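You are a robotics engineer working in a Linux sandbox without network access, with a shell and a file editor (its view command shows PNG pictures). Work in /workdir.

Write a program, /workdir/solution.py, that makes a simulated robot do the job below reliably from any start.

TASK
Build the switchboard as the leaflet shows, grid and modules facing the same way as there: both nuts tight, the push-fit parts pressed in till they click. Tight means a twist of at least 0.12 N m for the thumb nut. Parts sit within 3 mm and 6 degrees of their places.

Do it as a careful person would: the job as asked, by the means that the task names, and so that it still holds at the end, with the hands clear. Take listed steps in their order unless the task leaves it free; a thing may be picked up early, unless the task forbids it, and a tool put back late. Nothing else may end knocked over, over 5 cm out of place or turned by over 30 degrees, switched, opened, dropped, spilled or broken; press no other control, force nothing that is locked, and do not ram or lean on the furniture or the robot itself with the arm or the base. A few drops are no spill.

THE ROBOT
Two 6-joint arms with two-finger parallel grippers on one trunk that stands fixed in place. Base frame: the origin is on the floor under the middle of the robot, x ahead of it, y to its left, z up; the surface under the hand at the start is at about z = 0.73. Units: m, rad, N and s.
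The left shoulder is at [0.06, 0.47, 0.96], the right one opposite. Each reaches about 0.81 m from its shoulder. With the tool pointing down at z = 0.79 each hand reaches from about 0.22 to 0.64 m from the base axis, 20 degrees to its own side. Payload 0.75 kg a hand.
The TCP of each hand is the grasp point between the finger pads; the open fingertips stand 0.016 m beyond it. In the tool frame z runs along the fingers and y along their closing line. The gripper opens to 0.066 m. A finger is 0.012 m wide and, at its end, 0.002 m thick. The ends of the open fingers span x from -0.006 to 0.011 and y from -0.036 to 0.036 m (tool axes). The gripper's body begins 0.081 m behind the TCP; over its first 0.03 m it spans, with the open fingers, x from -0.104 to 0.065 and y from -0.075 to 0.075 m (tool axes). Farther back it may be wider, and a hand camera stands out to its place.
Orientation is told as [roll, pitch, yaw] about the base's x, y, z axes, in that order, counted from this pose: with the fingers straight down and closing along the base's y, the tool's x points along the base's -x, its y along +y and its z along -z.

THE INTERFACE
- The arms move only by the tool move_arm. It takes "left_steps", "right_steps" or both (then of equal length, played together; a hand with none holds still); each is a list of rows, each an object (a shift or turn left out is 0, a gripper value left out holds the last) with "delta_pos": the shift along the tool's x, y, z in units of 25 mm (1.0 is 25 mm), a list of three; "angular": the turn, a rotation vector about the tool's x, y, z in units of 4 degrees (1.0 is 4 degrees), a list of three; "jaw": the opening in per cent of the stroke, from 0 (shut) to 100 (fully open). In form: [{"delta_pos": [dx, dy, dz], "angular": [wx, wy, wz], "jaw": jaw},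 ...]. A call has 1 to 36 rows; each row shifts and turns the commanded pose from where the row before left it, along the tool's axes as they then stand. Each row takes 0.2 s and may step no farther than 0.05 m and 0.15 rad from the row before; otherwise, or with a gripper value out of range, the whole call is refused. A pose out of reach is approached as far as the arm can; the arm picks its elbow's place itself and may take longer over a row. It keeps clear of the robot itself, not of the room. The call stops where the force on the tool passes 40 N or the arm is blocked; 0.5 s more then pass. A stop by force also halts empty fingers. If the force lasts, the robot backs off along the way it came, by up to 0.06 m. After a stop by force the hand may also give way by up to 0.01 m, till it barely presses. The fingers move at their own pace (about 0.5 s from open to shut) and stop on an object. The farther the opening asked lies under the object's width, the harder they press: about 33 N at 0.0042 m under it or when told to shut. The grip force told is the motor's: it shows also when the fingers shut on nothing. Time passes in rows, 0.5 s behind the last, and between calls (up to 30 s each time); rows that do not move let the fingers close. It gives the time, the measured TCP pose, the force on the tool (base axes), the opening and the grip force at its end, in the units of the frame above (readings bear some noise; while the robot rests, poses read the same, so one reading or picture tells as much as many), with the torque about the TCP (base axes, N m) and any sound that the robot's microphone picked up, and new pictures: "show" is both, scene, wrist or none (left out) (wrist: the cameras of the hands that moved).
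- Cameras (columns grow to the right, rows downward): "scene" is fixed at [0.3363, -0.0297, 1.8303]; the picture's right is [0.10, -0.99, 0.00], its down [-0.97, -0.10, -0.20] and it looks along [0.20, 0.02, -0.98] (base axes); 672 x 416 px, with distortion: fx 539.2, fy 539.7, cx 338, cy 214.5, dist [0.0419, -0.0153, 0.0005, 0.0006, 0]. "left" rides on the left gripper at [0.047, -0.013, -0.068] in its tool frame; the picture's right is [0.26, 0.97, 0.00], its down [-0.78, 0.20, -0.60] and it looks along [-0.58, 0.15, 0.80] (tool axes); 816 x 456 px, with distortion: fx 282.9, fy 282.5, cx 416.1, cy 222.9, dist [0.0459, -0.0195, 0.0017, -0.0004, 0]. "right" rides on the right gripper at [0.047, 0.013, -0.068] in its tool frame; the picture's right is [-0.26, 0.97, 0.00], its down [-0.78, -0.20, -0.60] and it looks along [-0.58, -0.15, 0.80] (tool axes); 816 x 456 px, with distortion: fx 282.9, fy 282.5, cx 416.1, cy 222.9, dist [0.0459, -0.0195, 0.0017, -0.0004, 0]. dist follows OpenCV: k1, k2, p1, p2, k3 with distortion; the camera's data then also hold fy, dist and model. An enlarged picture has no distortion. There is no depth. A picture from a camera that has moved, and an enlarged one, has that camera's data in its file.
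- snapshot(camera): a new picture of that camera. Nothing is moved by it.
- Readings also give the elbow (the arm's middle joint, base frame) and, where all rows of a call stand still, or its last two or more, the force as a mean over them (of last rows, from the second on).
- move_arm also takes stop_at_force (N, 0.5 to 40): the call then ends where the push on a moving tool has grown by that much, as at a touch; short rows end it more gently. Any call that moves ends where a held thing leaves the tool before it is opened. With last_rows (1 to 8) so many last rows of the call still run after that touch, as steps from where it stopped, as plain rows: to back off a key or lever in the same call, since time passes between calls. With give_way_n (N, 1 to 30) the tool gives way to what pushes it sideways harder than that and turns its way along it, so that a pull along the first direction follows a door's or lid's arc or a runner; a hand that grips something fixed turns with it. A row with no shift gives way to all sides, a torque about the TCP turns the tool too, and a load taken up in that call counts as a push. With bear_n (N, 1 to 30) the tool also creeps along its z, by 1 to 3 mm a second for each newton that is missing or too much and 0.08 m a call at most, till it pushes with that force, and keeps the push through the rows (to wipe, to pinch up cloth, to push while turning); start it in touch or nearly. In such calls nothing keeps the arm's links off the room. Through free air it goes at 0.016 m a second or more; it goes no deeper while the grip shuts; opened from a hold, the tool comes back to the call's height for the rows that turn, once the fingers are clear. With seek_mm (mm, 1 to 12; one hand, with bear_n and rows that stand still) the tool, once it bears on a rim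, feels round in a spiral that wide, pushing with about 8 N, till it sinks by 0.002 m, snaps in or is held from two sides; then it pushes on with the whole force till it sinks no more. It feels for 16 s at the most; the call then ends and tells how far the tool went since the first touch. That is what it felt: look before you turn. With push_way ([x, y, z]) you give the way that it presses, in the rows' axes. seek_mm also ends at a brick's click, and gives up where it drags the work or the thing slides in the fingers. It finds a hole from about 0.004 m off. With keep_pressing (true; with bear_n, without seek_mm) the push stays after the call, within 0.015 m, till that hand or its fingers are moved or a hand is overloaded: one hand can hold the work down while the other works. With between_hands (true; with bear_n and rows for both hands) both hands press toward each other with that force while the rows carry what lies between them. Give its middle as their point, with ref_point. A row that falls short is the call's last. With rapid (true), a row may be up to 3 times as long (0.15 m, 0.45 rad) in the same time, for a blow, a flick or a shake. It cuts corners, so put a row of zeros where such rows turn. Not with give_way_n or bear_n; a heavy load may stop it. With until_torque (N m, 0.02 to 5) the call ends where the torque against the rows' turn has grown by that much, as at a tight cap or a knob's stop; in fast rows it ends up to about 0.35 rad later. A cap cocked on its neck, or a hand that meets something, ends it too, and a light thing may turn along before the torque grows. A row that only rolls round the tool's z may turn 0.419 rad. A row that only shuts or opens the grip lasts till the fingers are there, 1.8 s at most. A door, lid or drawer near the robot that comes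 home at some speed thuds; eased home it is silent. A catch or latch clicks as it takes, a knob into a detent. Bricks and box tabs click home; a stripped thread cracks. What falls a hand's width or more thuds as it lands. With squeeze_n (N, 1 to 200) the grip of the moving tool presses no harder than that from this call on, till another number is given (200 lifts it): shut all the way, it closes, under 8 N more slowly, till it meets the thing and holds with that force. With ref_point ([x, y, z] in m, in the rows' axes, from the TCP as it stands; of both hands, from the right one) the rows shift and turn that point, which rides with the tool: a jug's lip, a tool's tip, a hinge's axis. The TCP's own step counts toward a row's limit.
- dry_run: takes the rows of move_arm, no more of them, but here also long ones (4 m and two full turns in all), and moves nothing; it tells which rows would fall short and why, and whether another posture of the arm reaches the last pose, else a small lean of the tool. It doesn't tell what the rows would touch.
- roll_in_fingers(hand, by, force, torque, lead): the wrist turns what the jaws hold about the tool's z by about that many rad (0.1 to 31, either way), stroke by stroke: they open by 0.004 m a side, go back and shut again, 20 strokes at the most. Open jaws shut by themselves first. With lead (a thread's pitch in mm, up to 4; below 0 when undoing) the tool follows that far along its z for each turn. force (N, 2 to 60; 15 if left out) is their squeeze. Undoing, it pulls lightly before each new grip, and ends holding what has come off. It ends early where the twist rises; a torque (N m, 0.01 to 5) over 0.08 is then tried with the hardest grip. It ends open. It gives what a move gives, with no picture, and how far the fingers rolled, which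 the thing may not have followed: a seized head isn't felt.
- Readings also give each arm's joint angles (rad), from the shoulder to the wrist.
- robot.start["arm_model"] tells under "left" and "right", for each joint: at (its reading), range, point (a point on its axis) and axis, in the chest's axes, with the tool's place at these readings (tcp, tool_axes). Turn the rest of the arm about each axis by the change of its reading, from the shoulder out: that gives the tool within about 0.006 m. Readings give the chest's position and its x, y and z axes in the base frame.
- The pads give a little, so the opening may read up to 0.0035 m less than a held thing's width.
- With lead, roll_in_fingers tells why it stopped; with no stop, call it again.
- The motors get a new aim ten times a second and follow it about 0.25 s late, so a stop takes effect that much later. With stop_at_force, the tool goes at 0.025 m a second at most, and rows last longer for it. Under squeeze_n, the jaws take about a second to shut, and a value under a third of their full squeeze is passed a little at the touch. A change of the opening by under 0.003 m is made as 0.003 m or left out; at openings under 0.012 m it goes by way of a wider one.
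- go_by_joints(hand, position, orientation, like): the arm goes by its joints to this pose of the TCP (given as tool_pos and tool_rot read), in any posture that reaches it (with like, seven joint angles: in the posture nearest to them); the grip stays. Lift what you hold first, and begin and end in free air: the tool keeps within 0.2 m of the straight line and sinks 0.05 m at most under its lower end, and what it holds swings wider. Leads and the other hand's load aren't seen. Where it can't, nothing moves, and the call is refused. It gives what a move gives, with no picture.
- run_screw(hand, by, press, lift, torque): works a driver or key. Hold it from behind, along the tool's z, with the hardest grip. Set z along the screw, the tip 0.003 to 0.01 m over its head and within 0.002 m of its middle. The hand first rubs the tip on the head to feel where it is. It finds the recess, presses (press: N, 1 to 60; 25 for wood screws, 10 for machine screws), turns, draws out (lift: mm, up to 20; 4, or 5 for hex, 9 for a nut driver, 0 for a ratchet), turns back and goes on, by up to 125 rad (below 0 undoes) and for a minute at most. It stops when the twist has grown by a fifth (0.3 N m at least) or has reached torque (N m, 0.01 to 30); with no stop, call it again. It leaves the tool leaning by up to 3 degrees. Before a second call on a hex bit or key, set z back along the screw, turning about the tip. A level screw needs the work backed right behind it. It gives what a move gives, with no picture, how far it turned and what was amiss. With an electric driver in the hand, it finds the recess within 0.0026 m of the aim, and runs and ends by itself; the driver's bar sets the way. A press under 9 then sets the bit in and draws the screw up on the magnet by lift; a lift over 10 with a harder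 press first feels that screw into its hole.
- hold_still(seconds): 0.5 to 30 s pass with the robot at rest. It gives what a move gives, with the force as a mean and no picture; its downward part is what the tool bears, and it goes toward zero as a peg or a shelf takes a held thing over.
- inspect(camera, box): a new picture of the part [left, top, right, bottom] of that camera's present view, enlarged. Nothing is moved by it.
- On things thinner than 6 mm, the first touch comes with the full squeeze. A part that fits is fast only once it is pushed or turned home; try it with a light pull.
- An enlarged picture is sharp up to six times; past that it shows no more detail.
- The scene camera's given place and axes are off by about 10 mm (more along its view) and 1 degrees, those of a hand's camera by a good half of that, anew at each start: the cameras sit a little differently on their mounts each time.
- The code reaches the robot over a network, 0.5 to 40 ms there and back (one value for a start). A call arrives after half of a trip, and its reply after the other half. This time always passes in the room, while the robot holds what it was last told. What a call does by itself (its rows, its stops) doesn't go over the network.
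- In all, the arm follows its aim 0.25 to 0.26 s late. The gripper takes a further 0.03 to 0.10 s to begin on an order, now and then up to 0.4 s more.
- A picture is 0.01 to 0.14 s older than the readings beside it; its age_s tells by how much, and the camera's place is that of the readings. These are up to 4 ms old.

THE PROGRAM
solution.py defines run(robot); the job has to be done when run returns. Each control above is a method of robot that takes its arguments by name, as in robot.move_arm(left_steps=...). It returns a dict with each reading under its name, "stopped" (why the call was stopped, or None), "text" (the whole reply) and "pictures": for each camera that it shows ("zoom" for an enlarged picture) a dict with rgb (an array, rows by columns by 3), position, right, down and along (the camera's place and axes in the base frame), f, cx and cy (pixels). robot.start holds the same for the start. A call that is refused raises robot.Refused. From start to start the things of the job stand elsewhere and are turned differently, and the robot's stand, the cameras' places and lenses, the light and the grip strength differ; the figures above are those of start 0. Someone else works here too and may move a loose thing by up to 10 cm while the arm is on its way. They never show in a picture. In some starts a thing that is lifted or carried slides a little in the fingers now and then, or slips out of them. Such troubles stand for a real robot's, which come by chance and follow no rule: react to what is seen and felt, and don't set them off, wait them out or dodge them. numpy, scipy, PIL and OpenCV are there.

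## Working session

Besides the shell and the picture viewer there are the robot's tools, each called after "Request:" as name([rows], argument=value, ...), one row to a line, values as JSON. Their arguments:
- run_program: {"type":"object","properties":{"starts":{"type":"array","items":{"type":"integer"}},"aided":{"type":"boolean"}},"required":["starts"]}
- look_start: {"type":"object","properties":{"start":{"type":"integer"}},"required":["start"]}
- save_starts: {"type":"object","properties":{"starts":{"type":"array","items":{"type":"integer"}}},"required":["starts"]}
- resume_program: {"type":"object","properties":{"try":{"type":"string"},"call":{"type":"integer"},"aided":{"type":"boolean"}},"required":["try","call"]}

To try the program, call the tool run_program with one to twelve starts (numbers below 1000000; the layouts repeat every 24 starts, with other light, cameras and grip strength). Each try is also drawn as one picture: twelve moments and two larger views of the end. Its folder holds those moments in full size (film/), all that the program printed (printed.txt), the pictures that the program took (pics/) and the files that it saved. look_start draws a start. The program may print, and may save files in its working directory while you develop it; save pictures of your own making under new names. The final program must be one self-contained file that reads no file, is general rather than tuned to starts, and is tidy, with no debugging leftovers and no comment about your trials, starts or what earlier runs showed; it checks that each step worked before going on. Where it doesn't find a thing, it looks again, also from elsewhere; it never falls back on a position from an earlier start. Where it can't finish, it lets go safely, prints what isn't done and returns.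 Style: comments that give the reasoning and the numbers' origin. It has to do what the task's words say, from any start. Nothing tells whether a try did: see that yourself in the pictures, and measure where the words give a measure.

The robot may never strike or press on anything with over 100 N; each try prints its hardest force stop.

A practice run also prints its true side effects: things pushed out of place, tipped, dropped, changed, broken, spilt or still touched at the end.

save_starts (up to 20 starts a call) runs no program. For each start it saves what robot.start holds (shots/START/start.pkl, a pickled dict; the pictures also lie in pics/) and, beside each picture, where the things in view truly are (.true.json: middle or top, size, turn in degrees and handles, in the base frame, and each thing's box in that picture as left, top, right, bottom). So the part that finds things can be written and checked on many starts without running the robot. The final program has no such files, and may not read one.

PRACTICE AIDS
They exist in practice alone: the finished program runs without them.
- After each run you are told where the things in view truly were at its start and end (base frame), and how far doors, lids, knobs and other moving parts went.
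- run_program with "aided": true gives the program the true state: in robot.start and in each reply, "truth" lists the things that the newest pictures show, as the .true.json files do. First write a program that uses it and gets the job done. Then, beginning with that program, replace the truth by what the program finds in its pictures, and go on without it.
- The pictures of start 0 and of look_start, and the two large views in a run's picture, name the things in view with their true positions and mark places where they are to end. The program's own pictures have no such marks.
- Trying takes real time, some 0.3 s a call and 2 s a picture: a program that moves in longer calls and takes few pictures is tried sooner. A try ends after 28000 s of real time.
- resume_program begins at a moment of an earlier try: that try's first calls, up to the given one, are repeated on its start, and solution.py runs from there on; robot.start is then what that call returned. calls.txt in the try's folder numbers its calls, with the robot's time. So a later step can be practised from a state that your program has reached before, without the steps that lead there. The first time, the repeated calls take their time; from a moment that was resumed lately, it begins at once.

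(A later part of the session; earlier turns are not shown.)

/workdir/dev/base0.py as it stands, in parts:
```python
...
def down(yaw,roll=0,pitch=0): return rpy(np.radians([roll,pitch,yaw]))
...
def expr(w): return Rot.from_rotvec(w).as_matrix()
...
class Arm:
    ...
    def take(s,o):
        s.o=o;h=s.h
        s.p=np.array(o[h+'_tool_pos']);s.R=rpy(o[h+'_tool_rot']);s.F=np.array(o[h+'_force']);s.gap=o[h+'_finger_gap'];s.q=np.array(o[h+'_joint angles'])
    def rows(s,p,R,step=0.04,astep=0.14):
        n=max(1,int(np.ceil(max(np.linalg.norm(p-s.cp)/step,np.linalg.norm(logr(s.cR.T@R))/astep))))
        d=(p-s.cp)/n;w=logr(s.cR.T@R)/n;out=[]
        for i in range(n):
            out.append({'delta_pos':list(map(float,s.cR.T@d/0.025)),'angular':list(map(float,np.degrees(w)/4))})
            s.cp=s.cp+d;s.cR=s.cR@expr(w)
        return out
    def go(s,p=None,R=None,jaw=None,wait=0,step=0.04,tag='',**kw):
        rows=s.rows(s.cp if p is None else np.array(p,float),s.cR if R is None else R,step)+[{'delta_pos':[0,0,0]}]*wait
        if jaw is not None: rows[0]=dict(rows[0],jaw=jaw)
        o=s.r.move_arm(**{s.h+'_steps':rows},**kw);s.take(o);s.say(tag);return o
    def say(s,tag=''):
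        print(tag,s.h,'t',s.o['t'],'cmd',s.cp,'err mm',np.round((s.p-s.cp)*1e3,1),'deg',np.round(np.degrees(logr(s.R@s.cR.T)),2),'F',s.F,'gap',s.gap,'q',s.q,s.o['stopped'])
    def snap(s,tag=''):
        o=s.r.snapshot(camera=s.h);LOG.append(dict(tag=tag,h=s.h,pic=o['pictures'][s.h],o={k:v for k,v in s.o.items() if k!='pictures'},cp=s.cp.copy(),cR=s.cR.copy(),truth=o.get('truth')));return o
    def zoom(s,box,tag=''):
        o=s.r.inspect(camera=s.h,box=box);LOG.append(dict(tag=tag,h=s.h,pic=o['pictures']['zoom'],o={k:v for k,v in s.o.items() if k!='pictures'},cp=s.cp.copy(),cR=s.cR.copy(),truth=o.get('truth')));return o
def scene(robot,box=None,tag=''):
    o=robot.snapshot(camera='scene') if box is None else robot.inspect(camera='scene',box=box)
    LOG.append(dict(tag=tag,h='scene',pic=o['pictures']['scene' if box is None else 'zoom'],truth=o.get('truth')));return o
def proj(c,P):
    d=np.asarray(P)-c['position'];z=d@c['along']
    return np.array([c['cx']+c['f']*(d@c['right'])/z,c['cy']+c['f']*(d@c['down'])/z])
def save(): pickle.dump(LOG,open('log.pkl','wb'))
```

View /workdir/w/a.png

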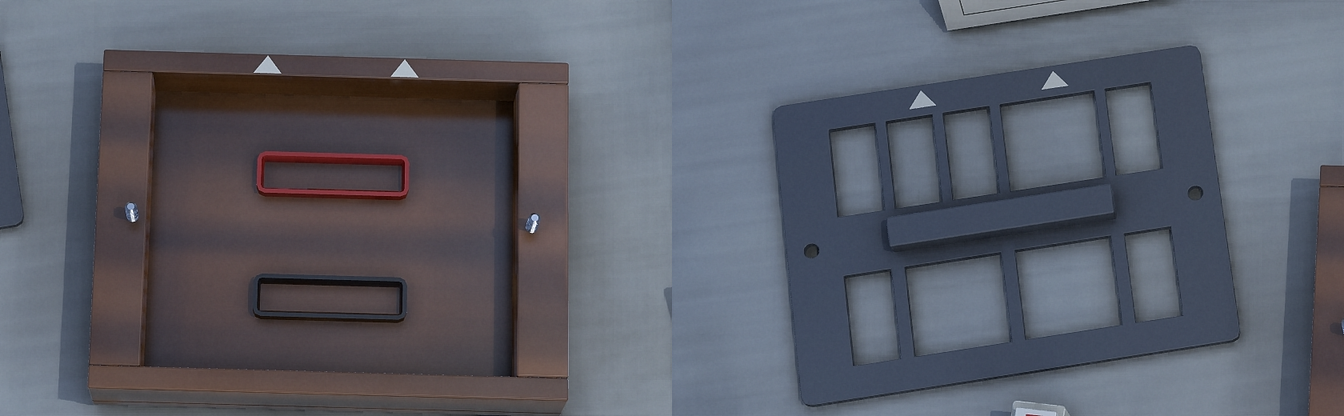

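View /workdir/w/b.png

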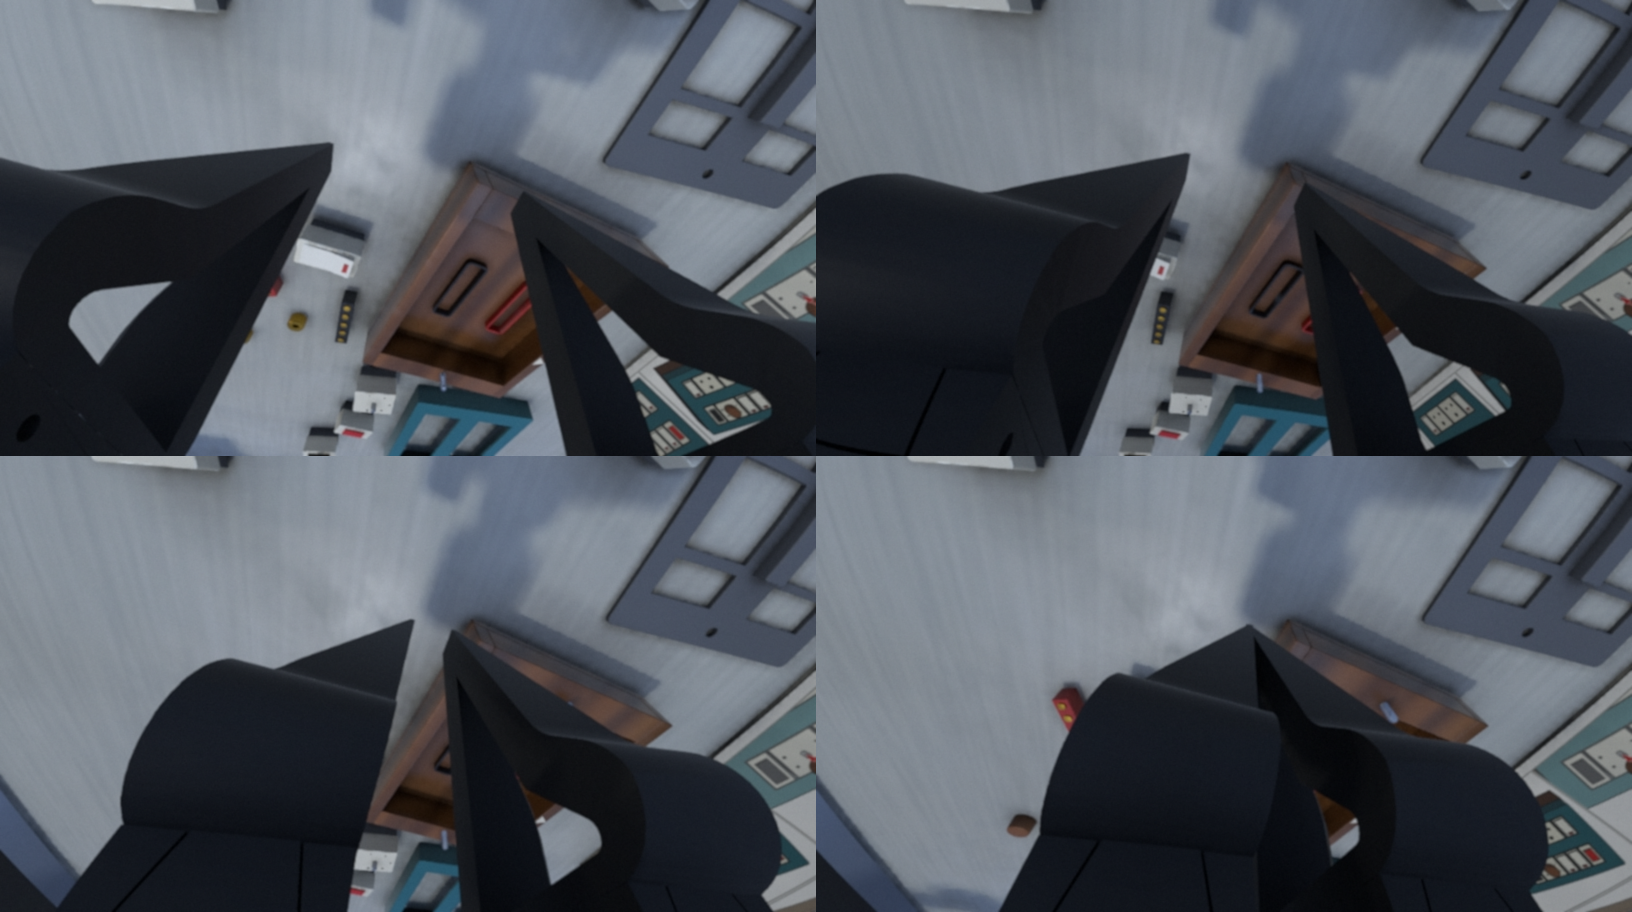

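```bash
cd /workdir && cat > dev/kin0.py <<'E'
SG={'left':-1.,'right':1.}
SH={'left':np.array([.06,.47,.96]),'right':np.array([.06,-.47,.96])}
def rz(a): c,s=np.cos(a),np.sin(a);return np.array([[c,-s,0],[s,c,0],[0,0,1.]])
def ry(a): c,s=np.cos(a),np.sin(a);return np.array([[c,0,s],[0,1.,0],[-s,0,c]])
def rx(a): c,s=np.cos(a),np.sin(a);return np.array([[1.,0,0],[0,c,-s],[0,s,c]])
def fk(h,q,jac=False):
    g=SG[h];R1=rz(g*q[0]);R2=R1@ry(q[1]);e=SH[h]+R2@[.05955,0,.3];R3=R2@ry(q[2]);w=e+R3@[0,0,.3]
    R4=R3@rz(g*q[3]);R5=R4@ry(q[4]);R6=R5@rz(g*q[5]);p=w+R6[:,2]*.1997
    if not jac: return p,R6
    ax=np.array([[0,0,g],R1[:,1],R1[:,1],g*R3[:,2],R4[:,1],g*R5[:,2]]);o=np.array([SH[h],SH[h],e,w,w,w])
    return p,R6,np.vstack([np.cross(ax,p-o).T,ax.T])
def ik(h,p,R):
    g=SG[h];w=p-R[:,2]*.1997-SH[h];a=np.arctan2(w[1],w[0]);r=np.hypot(w[0],w[1]);d=np.linalg.norm(w)
    L1=np.hypot(.05955,.3);b=np.arctan2(.05955,.3);c=(d*d-L1*L1-.09)/(2*L1*.3)
    if abs(c)>1: return None
    e=np.arccos(c);q2=np.arctan2(r,w[2])-np.arctan2(.3*np.sin(e),L1+.3*np.cos(e))-b;q3=e+b
    M=(rz(a)@ry(q2+q3)).T@R
    return np.array([g*a,q2,q3,g*np.arctan2(M[1,2],M[0,2]),np.arccos(M[2,2]),g*np.arctan2(M[2,1],-M[2,0])])
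def q6(q): return np.array(q)[[0,1,3,4,5,6]]
E
cat dev/base0.py dev/kin0.py - > solution.py <<'E'
def run(robot):
    L=Arm(robot,'left');R=Arm(robot,'right')
    for A,y in ((R,-.55),(L,.55)):
        o=robot.go_by_joints(hand=A.h,position=[.35,y,1.0],orientation=[0,0,0]);A.take(o);A.cp=np.array([.35,y,1.0]);A.cR=down(0);A.say('gbj')
    print(o['text'])
    o=scene(robot);tr=o['truth'];cam=o['pictures']['scene']
    done=set()
    for t in tr+[dict(name='cover',centre=[.69,-.27,.74],size=[.2])]:
        if t['name'] in done: continue
        done.add(t['name'])
        u,v=proj(cam,t['centre']);k=1 if t['size'][0]<.1 else 1.6
        try: scene(robot,[max(0,int(u-56*k)),max(0,int(v-35*k)),min(672,int(u+56*k)),min(416,int(v+35*k))],t['name'])
        except robot.Refused as e: print(e)
    if abs(cam['position'][1])<0.1:
        J=[]
        def rec(A,tag): J.append(dict(tag=tag,h=A.h,qc=ik(A.h,A.cp,A.cR),o={k:v for k,v in A.o.items() if k not in('pictures','truth')}))
        print(robot.dry_run(left_steps=[{'delta_pos':[-20,0,0]}]))
        L.go([.3,.03,.88],down(-90),wait=2);rec(L,'start')
        q0=ik('left',L.cp,L.cR)
        amp=np.array([1,1,-1,1,1,1.])
        for a in [.06,.05,.045,.04,.035,.03,.025,.02,.015,.01,0,-.06,-.05,-.045,-.04,-.035,-.03,-.025,-.02,-.015,-.01,0]:
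            L.go(*fk('left',q0+a*amp),wait=3);rec(L,a)
        for i in range(3):
            L.take(robot.hold_still(seconds=3));rec(L,'hold')
        pickle.dump(J,open('j.pkl','wb'))
    save()
E
```

```text
(no output)
```

Request:
run_program(starts=[13,16,19], aided=true)

```text
start 13: the program ran to its end; ended at 48 s after 42 calls; force stops 0; side effects: none; picture: runs/006_start13/film.png
truly, at the start (base frame, m): switchboard case middle [0.624, 0.0, 0.755], turned -100.0 degrees; module grid middle [0.722, 0.231, 0.737], turned -89.0 degrees; red terminal bar middle [0.433, -0.014, 0.738], turned -72.0 degrees; black terminal bar middle [0.508, -0.064, 0.738], turned -89.0 degrees; thumb nut middle [0.463, -0.086, 0.735], turned -71.0 degrees; thumb nut middle [0.412, -0.12, 0.735], turned -94.0 degrees; pilot module middle [0.547, -0.253, 0.746], turned -102.0 degrees; switch module middle [0.615, 0.359, 0.747], turned -86.0 degrees; switch module middle [0.467, 0.262, 0.747], turned -108.0 degrees; fan regulator middle [0.559, -0.174, 0.749], turned -85.0 degrees; fuse module middle [0.512, -0.337, 0.746], turned -82.0 degrees; switch module middle [0.607, 0.226, 0.747], turned -105.0 degrees; outlet module middle [0.385, 0.269, 0.745], turned -105.0 degrees; outlet module middle [0.396, 0.173, 0.745], turned -80.0 degrees; switch module middle [0.488, 0.026, 0.747], turned -97.0 degrees; regulator knob middle [0.368, -0.192, 0.737], turned -91.0 degrees
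truly, at the end (base frame, m): switchboard case middle [0.624, 0.0, 0.755], turned -100.0 degrees; module grid middle [0.722, 0.231, 0.737], turned -89.0 degrees; red terminal bar middle [0.433, -0.014, 0.738], turned -72.0 degrees; black terminal bar middle [0.508, -0.064, 0.738], turned -89.0 degrees; thumb nut middle [0.463, -0.086, 0.735], turned -71.0 degrees; thumb nut middle [0.412, -0.12, 0.735], turned -94.0 degrees; pilot module middle [0.547, -0.253, 0.746], turned -102.0 degrees; switch module middle [0.615, 0.359, 0.747], turned -86.0 degrees; switch module middle [0.467, 0.262, 0.747], turned -108.0 degrees; fan regulator middle [0.559, -0.174, 0.749], turned -85.0 degrees; fuse module middle [0.512, -0.337, 0.746], turned -82.0 degrees; switch module middle [0.607, 0.226, 0.747], turned -105.0 degrees; outlet module middle [0.385, 0.269, 0.745], turned -105.0 degrees; outlet module middle [0.396, 0.173, 0.745], turned -80.0 degrees; switch module middle [0.488, 0.026, 0.747], turned -97.0 degrees; regulator knob middle [0.368, -0.192, 0.737], turned -91.0 degrees
   1.285  0.024  1.269 -0.482] None
 left t 20.3 cmd [0.291  0.0249 0.8768] err mm [ -4.    3.5 -23.9] deg [ 2.59  1.58 -0.  ] F [ 1.3 -3.  -1.4] gap 0.0659 q [ 1.089  0.658  0.     1.285  0.017  1.269 -0.485] None
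 left t 21.6 cmd [0.294  0.0266 0.8778] err mm [ -4.2   4.2 -23.6] deg [ 2.38  1.26 -0.04] F [ 2.6 -4.7 -0.9] gap 0.0659 q [ 1.084  0.646  0.     1.3    0.01   1.251 -0.487] None
 left t 22.9 cmd [0.3  0.03 0.88] err mm [ -3.    3.9 -23.8] deg [2.69 1.32 0.19] F [ 1.3 -2.8 -0.8] gap 0.0659 q [ 1.073  0.642  0.     1.3   -0.002  1.251 -0.492] None
 left t 24.5 cmd [0.3347 0.0521 0.8933] err mm [ -2.9   3.5 -22.9] deg [2.39 1.54 0.03] F [ 2.4 -5.1  0.1] gap 0.0659 q [ 1.012  0.578  0.     1.363 -0.059  1.189 -0.559] None
 left t 25.8 cmd [0.3291 0.0482 0.891 ] err mm [ -0.8   6.5 -20.7] deg [ 2.23  1.35 -0.2 ] F [ 0.   1.6 -1.1] gap 0.0659 q [ 1.016  0.578  0.     1.365 -0.051  1.196 -0.557] None
 left t 27.1 cmd [0.3263 0.0463 0.8899] err mm [ -0.4   6.8 -19.8] deg [ 2.14  0.97 -0.31] F [-0.1  0.8 -0.5] gap 0.0659 q [ 1.023  0.578  0.     1.365 -0.051  1.196 -0.553] None
 left t 28.5 cmd [0.3234 0.0444 0.8888] err mm [ -1.2   6.2 -17.9] deg [ 1.77  0.89 -0.01] F [-1.2  2.8 -1.8] gap 0.0659 q [ 1.028  0.578  0.     1.361 -0.042  1.197 -0.543] None
 left t 29.8 cmd [0.3205 0.0426 0.8877] err mm [ -1.2   5.4 -15.3] deg [ 1.67  0.62 -0.18] F [-1.3  3.4 -0.8] gap 0.0659 q [ 1.035  0.578  0.     1.356 -0.04   1.203 -0.538] None
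 left t 31.1 cmd [0.3177 0.0407 0.8866] err mm [ -0.9   4.7 -11.8] deg [ 1.24  0.65 -0.34] F [-2.1  3.2 -0.1] gap 0.0659 q [ 1.038  0.578  0.     1.347 -0.031  1.211 -0.538] None
 left t 32.5 cmd [0.3148 0.0389 0.8855] err mm [-0.2  4.  -8.9] deg [1.07 0.39 0.07] F [-2.7  4.1 -0.9] gap 0.0659 q [ 1.044  0.578  0.     1.34  -0.03   1.218 -0.525] None
 left t 33.8 cmd [0.3118 0.0371 0.8844] err mm [-0.4  3.5 -6.5] deg [0.86 0.53 0.2 ] F [-1.9  5.1 -0.6] gap 0.0659 q [ 1.049  0.581  0.     1.333 -0.019  1.227 -0.522] None
 left t 35.1 cmd [0.3089 0.0353 0.8833] err mm [-0.2  4.1 -5.9] deg [ 0.75  0.21 -0.19] F [-1.6  3.2 -0.8] gap 0.0659 q [ 1.054  0.581  0.     1.333 -0.019  1.227 -0.52 ] None
 left t 36.5 cmd [0.306  0.0335 0.8822] err mm [-0.3  4.1 -8.1] deg [0.92 0.46 0.12] F [-0.4  2.1  0.2] gap 0.0659 q [ 1.059  0.592  0.     1.326 -0.012  1.232 -0.511] None
 left t 37.8 cmd [0.3  0.03 0.88] err mm [-0.8  4.6 -7.6] deg [ 0.97  0.11 -0.18] F [-1.5  5.6  0.1] gap 0.0659 q [ 1.072  0.599  0.     1.321 -0.009  1.239 -0.499] None

start 16: the program ran to its end; ended at 4 s after 15 calls; force stops 0; side effects: none; picture: runs/006_start16/film.png
truly, at the start (base frame, m): switchboard case middle [0.601, -0.021, 0.755], turned -92.0 degrees; module grid middle [0.702, 0.229, 0.737], turned -84.0 degrees; red terminal bar middle [0.443, 0.04, 0.738], turned -95.0 degrees; black terminal bar middle [0.476, -0.08, 0.738], turned -71.0 degrees; thumb nut middle [0.462, -0.153, 0.735], turned -92.0 degrees; thumb nut middle [0.433, -0.196, 0.735], turned -112.0 degrees; pilot module middle [0.567, -0.291, 0.746], turned -87.0 degrees; switch module middle [0.548, 0.321, 0.747], turned -81.0 degrees; switch module middle [0.584, 0.255, 0.747], turned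 -91.0 degrees; fan regulator middle [0.549, -0.184, 0.749], turned -84.0 degrees; fuse module middle [0.493, -0.328, 0.746], turned -95.0 degrees; switch module middle [0.555, 0.204, 0.747], turned -99.0 degrees; outlet module middle [0.396, 0.178, 0.745], turned -87.0 degrees; outlet module middle [0.466, 0.247, 0.745], turned -77.0 degrees; switch module middle [0.502, 0.121, 0.747], turned -97.0 degrees; regulator knob middle [0.487, -0.283, 0.737], turned -110.0 degrees
truly, at the end (base frame, m): switchboard case middle [0.601, -0.021, 0.755], turned -92.0 degrees; module grid middle [0.702, 0.229, 0.737], turned -84.0 degrees; red terminal bar middle [0.443, 0.04, 0.738], turned -95.0 degrees; black terminal bar middle [0.476, -0.08, 0.738], turned -71.0 degrees; thumb nut middle [0.462, -0.153, 0.735], turned -92.0 degrees; thumb nut middle [0.433, -0.196, 0.735], turned -112.0 degrees; pilot module middle [0.567, -0.291, 0.746], turned -87.0 degrees; switch module middle [0.548, 0.321, 0.747], turned -81.0 degrees; switch module middle [0.584, 0.255, 0.747], turned -91.0 degrees; fan regulator middle [0.549, -0.184, 0.749], turned -84.0 degrees; fuse module middle [0.493, -0.328, 0.746], turned -95.0 degrees; switch module middle [0.555, 0.204, 0.747], turned -99.0 degrees; outlet module middle [0.396, 0.178, 0.745], turned -87.0 degrees; outlet module middle [0.466, 0.247, 0.745], turned -77.0 degrees; switch module middle [0.502, 0.121, 0.747], turned -97.0 degrees; regulator knob middle [0.487, -0.283, 0.737], turned -110.0 degrees
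gbj right t 1.8 cmd [ 0.35 -0.55  1.  ] err mm [ 1.4  0.9 -7.1] deg [0.51 1.49 0.11] F [ 4.1 -0.4 -0.2] gap 0.066 q [-0.265 -0.141  0.     1.958  0.002  1.354 -0.269] None
gbj left t 4.0 cmd [0.35 0.55 1.  ] err mm [ 1.2 -0.4 -7.8] deg [-0.52  1.49  0.01] F [3.2 0.5 1.2] gap 0.066 q [-0.269 -0.141  0.     1.96   0.002  1.351 -0.269] None
t: 4.0
left_tool_pos: [0.3512, 0.5496, 0.9922]
left_tool_rot: [-0.009, 0.026, 0.0]
left_force: [3.2, 0.5, 1.2]
left_torque: [-0.02, 0.08, 0.0]
left_finger_gap: 0.066
left_grasp_force: 0.0
left_joint angles: [-0.269, -0.141, 0.0, 1.96, 0.002, 1.351, -0.269]
left_elbow: [0.0759, 0.4738, 1.2649]
right_tool_pos: [0.3512, -0.5491, 0.9926]
right_tool_rot: [0.009, 0.026, 0.002]
right_force: [3.2, -0.6, 1.6]
right_torque: [0.02, 0.06, -0.01]
right_finger_gap: 0.066
right_grasp_force: 0.0
right_joint angles: [-0.265, -0.141, 0.0, 1.958, 0.002, 1.353, -0.269]
right_elbow: [0.0759, -0.4742, 1.2648]
chest position: [0.0001, -0.0, 0.96]
chest axes: [[1.0, 0.0001, 0.0], [-0.0001, 1.0, 0.0], [0.0, 0.0, 1.0]]

start 19: the program ran to its end; ended at 5 s after 15 calls; force stops 0; side effects: none; picture: runs/006_start19/film.png
truly, at the start (base frame, m): switchboard case middle [0.605, -0.004, 0.755], turned -99.0 degrees; module grid middle [0.689, 0.252, 0.737], turned -87.0 degrees; red terminal bar middle [0.443, 0.052, 0.738], turned -87.0 degrees; black terminal bar middle [0.457, -0.036, 0.738], turned -88.0 degrees; thumb nut middle [0.424, -0.11, 0.735], turned -105.0 degrees; thumb nut middle [0.486, -0.111, 0.735], turned -83.0 degrees; pilot module middle [0.587, -0.288, 0.746], turned -105.0 degrees; switch module middle [0.472, 0.264, 0.747], turned -114.0 degrees; switch module middle [0.483, 0.216, 0.747], turned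 -94.0 degrees; fan regulator middle [0.58, -0.183, 0.749], turned -70.0 degrees; fuse module middle [0.499, -0.333, 0.746], turned -74.0 degrees; switch module middle [0.498, 0.146, 0.747], turned -65.0 degrees; outlet module middle [0.389, 0.215, 0.745], turned -81.0 degrees; outlet module middle [0.391, 0.136, 0.745], turned -112.0 degrees; switch module middle [0.573, 0.14, 0.747], turned -95.0 degrees; regulator knob middle [0.401, -0.238, 0.737], turned -123.0 degrees
truly, at the end (base frame, m): switchboard case middle [0.605, -0.004, 0.755], turned -99.0 degrees; module grid middle [0.689, 0.252, 0.737], turned -87.0 degrees; red terminal bar middle [0.443, 0.052, 0.738], turned -87.0 degrees; black terminal bar middle [0.457, -0.036, 0.738], turned -88.0 degrees; thumb nut middle [0.424, -0.11, 0.735], turned -105.0 degrees; thumb nut middle [0.486, -0.111, 0.735], turned -83.0 degrees; pilot module middle [0.587, -0.288, 0.746], turned -105.0 degrees; switch module middle [0.472, 0.264, 0.747], turned -114.0 degrees; switch module middle [0.483, 0.216, 0.747], turned -94.0 degrees; fan regulator middle [0.58, -0.183, 0.749], turned -70.0 degrees; fuse module middle [0.499, -0.333, 0.746], turned -74.0 degrees; switch module middle [0.498, 0.146, 0.747], turned -65.0 degrees; outlet module middle [0.389, 0.215, 0.745], turned -81.0 degrees; outlet module middle [0.391, 0.136, 0.745], turned -112.0 degrees; switch module middle [0.573, 0.14, 0.747], turned -95.0 degrees; regulator knob middle [0.401, -0.238, 0.737], turned -123.0 degrees
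gbj right t 2.0 cmd [ 0.35 -0.55  1.  ] err mm [ 0.9  0.9 -8.7] deg [ 0.4   1.72 -0.12] F [ 2.  -1.   0.4] gap 0.066 q [-0.265 -0.141  0.     1.962  0.     1.351 -0.265] None
gbj left t 4.1 cmd [0.35 0.55 1.  ] err mm [ 1.1 -1.  -7.3] deg [-0.52  1.49  0.01] F [3.4 1.2 0.9] gap 0.066 q [-0.265 -0.143  0.     1.96   0.002  1.353 -0.267] None
t: 4.1
left_tool_pos: [0.3511, 0.549, 0.9927]
left_tool_rot: [-0.009, 0.026, 0.0]
left_force: [3.4, 1.2, 0.9]
left_torque: [-0.03, 0.04, 0.04]
left_finger_gap: 0.066
left_grasp_force: 0.0
left_joint angles: [-0.265, -0.143, 0.0, 1.96, 0.002, 1.353, -0.267]
left_elbow: [0.0759, 0.4741, 1.2649]
right_tool_pos: [0.3505, -0.5492, 0.9912]
right_tool_rot: [0.009, 0.03, -0.002]
right_force: [3.3, -0.8, 0.8]
right_torque: [0.03, 0.1, 0.01]
right_finger_gap: 0.066
right_grasp_force: 0.1
right_joint angles: [-0.267, -0.141, 0.0, 1.963, 0.0, 1.351, -0.265]
right_elbow: [0.0762, -0.4741, 1.2651]
chest position: [0.0001, 0.0002, 0.9601]
chest axes: [[1.0, 0.0001, 0.0], [-0.0001, 1.0, 0.0], [0.0, 0.0, 1.0]]
```

```bash
cd /workdir; ls runs
```

```text
002_start1
004_start5
005_start13
006_start13
006_start16
006_start19
```

```bash
cd /workdir && grep -a "dry\|rows\|short" runs/006_start13/printed.txt | cut -c1-900; cat > w/j.py <<'E'
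import sys; sys.path.insert(0,'dev')
exec(open('dev/base0.py').read()+open('dev/kin0.py').read())
J=pickle.load(open('runs/006_start13/j.pkl','rb'))
E=[];T=[]
for j in J:
    o=j['o'];q=q6(o['left_joint angles']);p,R,Jc=fk('left',q,True)
    tau=Jc.T@np.r_[o.get('left_mean force',o['left_force']),o['left_torque']]
    print(j['tag'],np.round((j['qc']-q)*1e3).astype(int),np.round(tau,2),np.round((p-o['left_tool_pos'])*1e3,1))
    E.append(j['qc']-q);T.append(tau)
E=np.array(E);T=np.array(T)
for i in range(6): print(i,np.polyfit(E[:,i],T[:,i],1),np.corrcoef(E[:,i],T[:,i])[0,1])
for s in (13,16,19):
    L=pickle.load(open(f'runs/006_start{s}/log.pkl','rb'))
    ims=[l['pic']['rgb'][88:328,216:456,::-1] for l in L[3:-1]]
    if s==13: rows=[]
    rows.append(np.hstack(ims))
cv2.imwrite('w/a.png',np.vstack(rows))
E
python3 w/j.py
```

```text
{'stopped': None, 'text': 'left hand would fall short: row 1 (row 1: the arm is stretched; short by 0.239 m and 0.0 rad; no clear posture reaches the last pose from here)', 'left hand would fall short': 'row 1 (row 1: the arm is stretched; short by 0.239 m and 0.0 rad; no clear posture reaches the last pose from here)', 'truth': [{'name': 'switchboard case', 'centre': [0.624, 0.0, 0.755], 'size': [0.204, 0.152, 0.051], 'yaw': -100.0, 'tilt': 0, 'foot_top_z': [0.73, 0.781]}, {'name': 'module grid', 'centre': [0.722, 0.231, 0.737], 'size': [0.194, 0.142, 0.014], 'yaw': -89.0, 'tilt': 0, 'foot_top_z': [0.73, 0.744]}, {'name': 'red terminal bar', 'centre': [0.433, -0.014, 0.738], 'size': [0.06, 0.012, 0.016], 'yaw': -72.0, 'tilt': 0, 'foot_top_z': [0.73, 0.746]}, {'name': 'black terminal bar', 'centre': [0.508, -0.064, 0.738], 'size': [0.06, 0.012, 0.016], 'yaw': -89.0, 'tilt': 0, 'foot_top_
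start [  1  -2 -17   0   6  -5] [-0.07  0.38  1.26  0.04  0.75  0.04] [-0.2  0.2 -0.4]
0.06 [  0 -12   0   2  -7   3] [ 0.09  0.51  1.3  -0.    0.88  0.01] [-0.2 -0.3  0.7]
0.05 [ -3 -22  10  -4 -17  -4] [-0.   -0.31 -0.16  0.01  0.06 -0.03] [0.1 0.1 0.6]
0.045 [ -1 -29   6  -4  -5  -4] [ 0.04 -0.45 -1.05  0.08 -0.58  0.  ] [ 0.3  0.3 -0.6]
0.04 [ -4 -34   6   2  -8  -2] [-0.05 -0.32 -1.04 -0.02 -0.62 -0.01] [-0.2  0.1 -0.5]
0.035 [ -2 -39   0  -3  -3   0] [ 0.08 -0.13 -1.19  0.09 -0.85  0.03] [-0.   0.5 -0.6]
0.03 [ -2 -44   0  -1  -3  -1] [ 0.03 -0.26 -1.38  0.01 -1.02 -0.01] [ 0.4  0.5 -0.6]
0.025 [ -5 -49   5   1  -8  -6] [ 0.11 -0.03 -1.11  0.1  -0.84  0.03] [-0.1  0.5 -0.5]
0.02 [ -3 -45  -1  -4  -4   3] [ 0.04 -0.34 -1.49  0.1  -0.99  0.05] [ 0.1  0.6 -0.2]
0.015 [ -3 -50   4  -2  -9   1] [ 0.13 -0.12 -1.1   0.1  -0.84 -0.01] [-0.   0.6 -0.2]
0.01 [ -3 -43  -6   0   4  -2] [ 0.02 -0.1  -1.38  0.06 -0.99 -0.01] [ 0.7 -0.3  0.2]
0 [ -2 -49   4   2  -6  -7] [-0.13  0.13 -1.11  0.02 -0.89  0.03] [ 0.5 -0.1  0.2]
-0.06 [ -1 -45   1  -1  -4   0] [ 0.07 -0.08 -1.35 -0.01 -0.94 -0.01] [ 0.4 -0.3  0.4]
-0.05 [  5 -35 -11   1  -1   8] [-0.22  0.51  0.28 -0.08 -0.11 -0.  ] [-0.1  0.5 -0.1]
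-0.045 [  3 -30 -16   6   4   9] [-0.08  0.64  0.61 -0.05  0.15 -0.06] [-0.6  0.3  0.1]
-0.04 [  3 -25 -17   2   8   4] [-0.04  0.87  1.13  0.01  0.41  0.02] [ 0.1 -0.3  0.3]
-0.035 [  1 -20 -17   5   7   4] [-0.08  0.76  1.22 -0.08  0.54 -0.03] [-0.1  0.   0.2]
-0.03 [  3 -15 -13   1   4   9] [-0.11  0.56  1.16  0.01  0.58  0.03] [0.3 0.  0.3]
-0.025 [  2 -10 -11   5   2   1] [ 0.07  0.56  1.4   0.04  0.78 -0.04] [0.1 0.3 0.4]
-0.02 [ 2 -8 -9 -1 -2  3] [-0.02  0.45  1.42 -0.01  0.85 -0.01] [-0.5  0.3 -0.4]
-0.015 [  2  -3 -14   4   3   6] [-0.14  0.05  0.89 -0.08  0.72 -0.  ] [0.  0.2 0.1]
-0.01 [  2  -9 -12   2   3   2] [-0.18  0.37  1.09 -0.08  0.72 -0.04] [-0.2 -0.  -0.1]
0 [ -1  -6 -17   9   6   0] [-0.13  0.25  1.33 -0.09  0.86 -0.02] [-0.1 -0.  -0.5]
hold [ -1  -6 -17   9   6   0] [-0.04  0.46  1.45 -0.04  0.89 -0.01] [-0.1 -0.  -0.5]
hold [ -1  -6 -17   9   6   0] [-0.06  0.44  1.47 -0.12  0.91 -0.05] [-0.1 -0.  -0.5]
hold [ -1  -6 -17   9   6   0] [-0.01  0.49  1.4  -0.04  0.83  0.01] [-0.1  0.1 -0.5]
0 [-21.2854  -0.0232] -0.5917572587011816
1 [12.5282  0.5192] 0.5565914519235413
2 [-102.8653   -0.5397] -0.8023511746508157
3 [-11.0423   0.019 ] -0.7007319874236416
4 [68.6117  0.0516] 0.5653262122653662
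5 [-1.2069 -0.002 ] -0.18379872566476418
```

View /workdir/w/a.png

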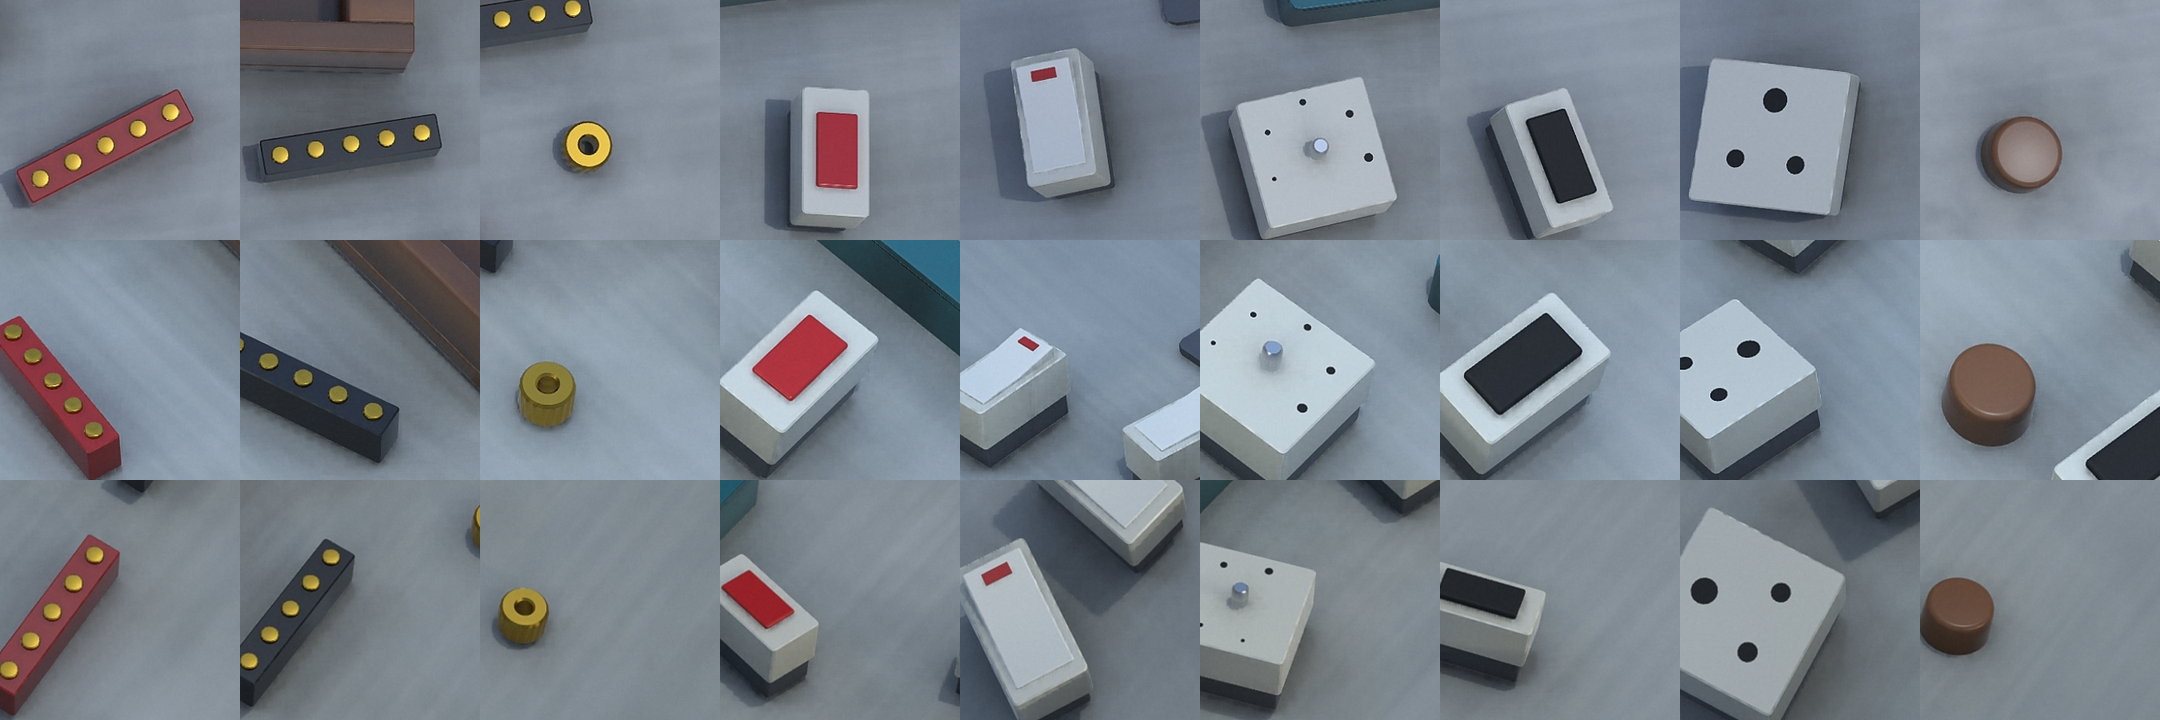

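```bash
cd /workdir && cat >> dev/kin0.py <<'E'
import sys
def quiet():
    global print
    f=open('out.txt','w')
    import builtins
    print=lambda *a,**k: builtins.print(*a,**k,file=f,flush=True)
def lean(h,p,yaw,tilt):
    d=np.array(p)-SH[h];a=np.arctan2(d[1],d[0])
    return expr(np.radians(tilt)*np.array([np.sin(a),-np.cos(a),0]))@down(yaw)
E
cat dev/base0.py dev/kin0.py - > solution.py <<'E'
def run(robot):
    quiet()
    L=Arm(robot,'left');R=Arm(robot,'right')
    tr=robot.start['truth']
    J=[]
    def rec(A,tag): J.append(dict(tag=tag,h=A.h,qc=ik(A.h,A.cp,A.cR),o={k:v for k,v in A.o.items() if k not in('pictures','truth')}))
    def zooms(A,names):
        c=A.snap('full')['pictures'][A.h]
        for n,P,size in names:
            u,v=proj(c,P);d=(np.array(P)-c['position'])@c['along'];hh=max(38,size*283/d*.6)
            b=[int(u-hh*1.79),int(v-hh),int(u+hh*1.79),int(v+hh)]
            b=[max(0,b[0]),max(0,b[1]),min(816,b[2]),min(456,b[3])]
            try: A.zoom(b,n)
            except robot.Refused as e: print(n,b,e)
    L.go([.3,.45,.95],down(0))
    R.go([.3,-.4,.9],down(0),jaw=0)
    # stiffness on the table
    R.go([.5,-.5,.78],down(0),wait=2);rec(R,'above')
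    for i in range(16):
        R.go(R.cp+[0,0,-.006],wait=2);rec(R,'press')
        if R.F[2]>22 or R.o['stopped']: break
    print(R.o['text'])
    R.go([.5,-.5,.85],down(0),jaw=100)
    R.go([.5,-.3,.86],down(0))
    R.go([.47,-.29,.80],down(0,pitch=-15),wait=2)
    zooms(R,[('pilot',[.547,-.253,.746],.06),('fuse',[.512,-.337,.746],.06),('cover',[.685,-.278,.741],.13)])
    R.go([.47,-.29,.86],down(0))
    R.go([.62,-.28,.84],down(0,pitch=-10),wait=2)
    zooms(R,[('cover',[.685,-.278,.741],.15)])
    R.go([.5,-.19,.86],down(10))
    R.go([.5,-.19,.79],down(10),wait=2)
    zooms(R,[('reg',[.559,-.174,.749],.07)])
    R.go([.5,-.19,.86],down(10))
    R.go([.43,-.13,.84],down(45))
    R.go([.43,-.13,.785],down(45),wait=2)
    zooms(R,[('nut',[.463,-.086,.735],.025),('bbar',[.508,-.064,.738],.05),('sw',[.488,.026,.747],.06),('case',[.624,0,.755],.15)])
    R.go([.43,-.13,.9],down(45))
    L.go([.33,.22,.86],down(0))
    L.go([.33,.22,.78],down(0),wait=2)
    zooms(L,[('out',[.396,.173,.745],.07),('out',[.385,.269,.745],.07),('sw',[.467,.262,.747],.06)])
    L.go([.33,.22,.88],down(0))
    L.go([.55,.23,.88],down(0))
    L.go([.55,.23,.80],down(0),wait=2)
    zooms(L,[('sw',[.607,.226,.747],.06)])
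    L.go([.55,.23,.86],down(0))
    L.go([.66,.23,.84],down(-10,pitch=-22),wait=2)
    zooms(L,[('grid',[.722,.231,.737],.14),('grid',[.69,.231,.737],.05)])
    pickle.dump(J,open('j.pkl','wb'))
    save()
E
```

```text
(no output)
```

Request:
run_program(starts=[13], aided=true)

```text
start 13: the program ran to its end; ended at 41 s after 51 calls; force stops 0; side effects: none; picture: runs/007_start13/film.png
truly, at the start (base frame, m): switchboard case middle [0.624, 0.0, 0.755], turned -100.0 degrees; module grid middle [0.722, 0.231, 0.737], turned -89.0 degrees; red terminal bar middle [0.433, -0.014, 0.738], turned -72.0 degrees; black terminal bar middle [0.508, -0.064, 0.738], turned -89.0 degrees; thumb nut middle [0.463, -0.086, 0.735], turned -71.0 degrees; thumb nut middle [0.412, -0.12, 0.735], turned -94.0 degrees; pilot module middle [0.547, -0.253, 0.746], turned -102.0 degrees; switch module middle [0.615, 0.359, 0.747], turned -86.0 degrees; switch module middle [0.467, 0.262, 0.747], turned -108.0 degrees; fan regulator middle [0.559, -0.174, 0.749], turned -85.0 degrees; fuse module middle [0.512, -0.337, 0.746], turned -82.0 degrees; switch module middle [0.607, 0.226, 0.747], turned -105.0 degrees; outlet module middle [0.385, 0.269, 0.745], turned -105.0 degrees; outlet module middle [0.396, 0.173, 0.745], turned -80.0 degrees; switch module middle [0.488, 0.026, 0.747], turned -97.0 degrees; regulator knob middle [0.368, -0.192, 0.737], turned -91.0 degrees
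truly, at the end (base frame, m): switchboard case middle [0.624, 0.0, 0.755], turned -100.0 degrees; module grid middle [0.722, 0.231, 0.737], turned -89.0 degrees; red terminal bar middle [0.433, -0.014, 0.738], turned -72.0 degrees; black terminal bar middle [0.508, -0.064, 0.738], turned -89.0 degrees; thumb nut middle [0.463, -0.086, 0.735], turned -71.0 degrees; thumb nut middle [0.412, -0.12, 0.735], turned -94.0 degrees; pilot module middle [0.547, -0.253, 0.746], turned -102.0 degrees; switch module middle [0.615, 0.359, 0.747], turned -86.0 degrees; switch module middle [0.467, 0.262, 0.747], turned -108.0 degrees; fan regulator middle [0.559, -0.174, 0.749], turned -85.0 degrees; fuse module middle [0.512, -0.337, 0.746], turned -82.0 degrees; switch module middle [0.607, 0.226, 0.747], turned -105.0 degrees; outlet module middle [0.397, 0.323, 0.745], turned -104.0 degrees; outlet module middle [0.396, 0.173, 0.745], turned -80.0 degrees; switch module middle [0.488, 0.026, 0.747], turned -97.0 degrees; regulator knob middle [0.368, -0.192, 0.737], turned -91.0 degrees
```

```bash
cd /workdir; cat > w/j.py <<'E'
import sys; sys.path.insert(0,'dev')
exec(open('dev/base0.py').read()+open('dev/kin0.py').read())
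J=pickle.load(open('runs/007_start13/j.pkl','rb'))
for j in J:
    o=j['o'];h=j['h'];q=q6(o[h+'_joint angles']);p,R,Jc=fk(h,q,True)
    tau=Jc.T@np.r_[o.get(h+'_mean force',o[h+'_force']),o[h+'_torque']]
    print(j['tag'],np.round((j['qc']-q)*1e3).astype(int),np.round(tau,2),o[h+'_tool_pos'],o[h+'_tool_rot'],round(fk(h,j['qc'])[0][2],3),o[h+'_force'],o[h+'_torque'])
L=pickle.load(open('runs/007_start13/log.pkl','rb'))
Z=[l for l in L if l['tag']!='full']
print([(l['tag'],l['pic']['f']) for l in Z])
for l in L:
    if l['tag']=='full': print(l['o']['t'],[t['centre'] for t in l['truth'] if 'outlet' in t['name']],[t for t in l['truth'] if 'cover' in t['name']])
ims=[l['pic']['rgb'][:,:,::-1] for l in Z]
ims=[cv2.resize(i,(653,365),interpolation=cv2.INTER_AREA) for i in ims]
while len(ims)%3: ims.append(ims[0]*0)
cv2.imwrite('w/a.png',np.vstack([np.hstack(ims[i:i+3]) for i in range(0,len(ims),3)]))
E
python3 w/j.py
```

```text
above [ -5   6  -4 -10   6   5] [ 0.07  0.42  1.17 -0.02  0.56 -0.  ] [0.5007, -0.4965, 0.7814] [0.007, -0.007, 0.002] 0.78 [-3.1, 1.1, 0.5] [-0.06, -0.09, 0.0]
press [ -5   5  -1 -10  -5   5] [ 0.2   0.22  1.01  0.03  0.64 -0.02] [0.4998, -0.4964, 0.7759] [0.009, 0.0, 0.002] 0.774 [-1.9, 0.8, 0.6] [-0.02, 0.07, 0.02]
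press [ -5   7   0 -10  -7   5] [-0.09 -0.07  0.65 -0.06  0.5  -0.01] [0.5001, -0.4966, 0.771] [0.007, -0.002, 0.002] 0.768 [-2.5, 1.2, 0.6] [-0.02, 0.08, 0.01]
press [ -5   9   0 -10  -3   5] [ 0.08 -0.4   0.12 -0.05  0.26 -0.05] [0.5014, -0.4965, 0.7657] [0.007, -0.005, 0.002] 0.762 [-1.1, 0.1, 1.1] [-0.03, 0.08, 0.05]
press [ -5   8   0 -10  -5   5] [ 0.05 -0.37  0.24 -0.02  0.32 -0.04] [0.501, -0.4962, 0.7596] [0.007, -0.004, 0.002] 0.756 [-1.3, 1.2, 1.9] [0.01, 0.08, 0.04]
press [ -5  10  -1 -10  -4   5] [ 0.11 -0.19  0.28  0.    0.28 -0.01] [0.5011, -0.4963, 0.754] [0.007, -0.005, 0.002] 0.75 [-0.1, 0.0, 1.3] [-0.03, 0.06, 0.01]
press [ -5  10  -1 -10  -5   7] [ 0.08 -0.23  0.26 -0.01  0.3  -0.01] [0.5008, -0.4964, 0.7476] [0.007, -0.005, 0.002] 0.744 [-1.2, 0.9, 1.0] [-0.03, 0.09, 0.01]
press [ -5  19  -3 -12 -11   7] [-0.18 -2.61  0.28 -0.04  1.13  0.02] [0.501, -0.4966, 0.7457] [0.007, -0.007, 0.002] 0.738 [-5.6, 0.3, 9.3] [0.01, 0.24, -0.02]
press [ -3  32  -4 -12 -22   7] [ 0.06 -6.47  0.92  0.    2.84  0.  ] [0.5012, -0.4967, 0.7454] [0.007, -0.009, 0.002] 0.732 [-11.5, 0.6, 22.3] [0.0, 0.47, 0.0]
[('pilot', 1033.4), ('fuse', 958.0), ('cover', 808.0), ('cover', 506.0), ('reg', 840.1), ('nut', 1685.1), ('bbar', 1402.4), ('sw', 1229.6), ('case', 647.5), ('out', 798.5), ('out', 838.3), ('sw', 1278.5), ('sw', 1009.7), ('grid', 527.9), ('grid', 1282.8)]
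19.9 [[0.385, 0.269, 0.745], [0.396, 0.173, 0.745]] []
22.7 [[0.385, 0.269, 0.745], [0.396, 0.173, 0.745]] []
25.4 [[0.385, 0.269, 0.745], [0.396, 0.173, 0.745]] []
29.4 [[0.385, 0.269, 0.745], [0.396, 0.173, 0.745]] []
34.2 [[0.397, 0.323, 0.745], [0.396, 0.173, 0.745]] []
38.5 [[0.397, 0.323, 0.745], [0.396, 0.173, 0.745]] []
41.3 [[0.397, 0.323, 0.745], [0.396, 0.173, 0.745]] []
```

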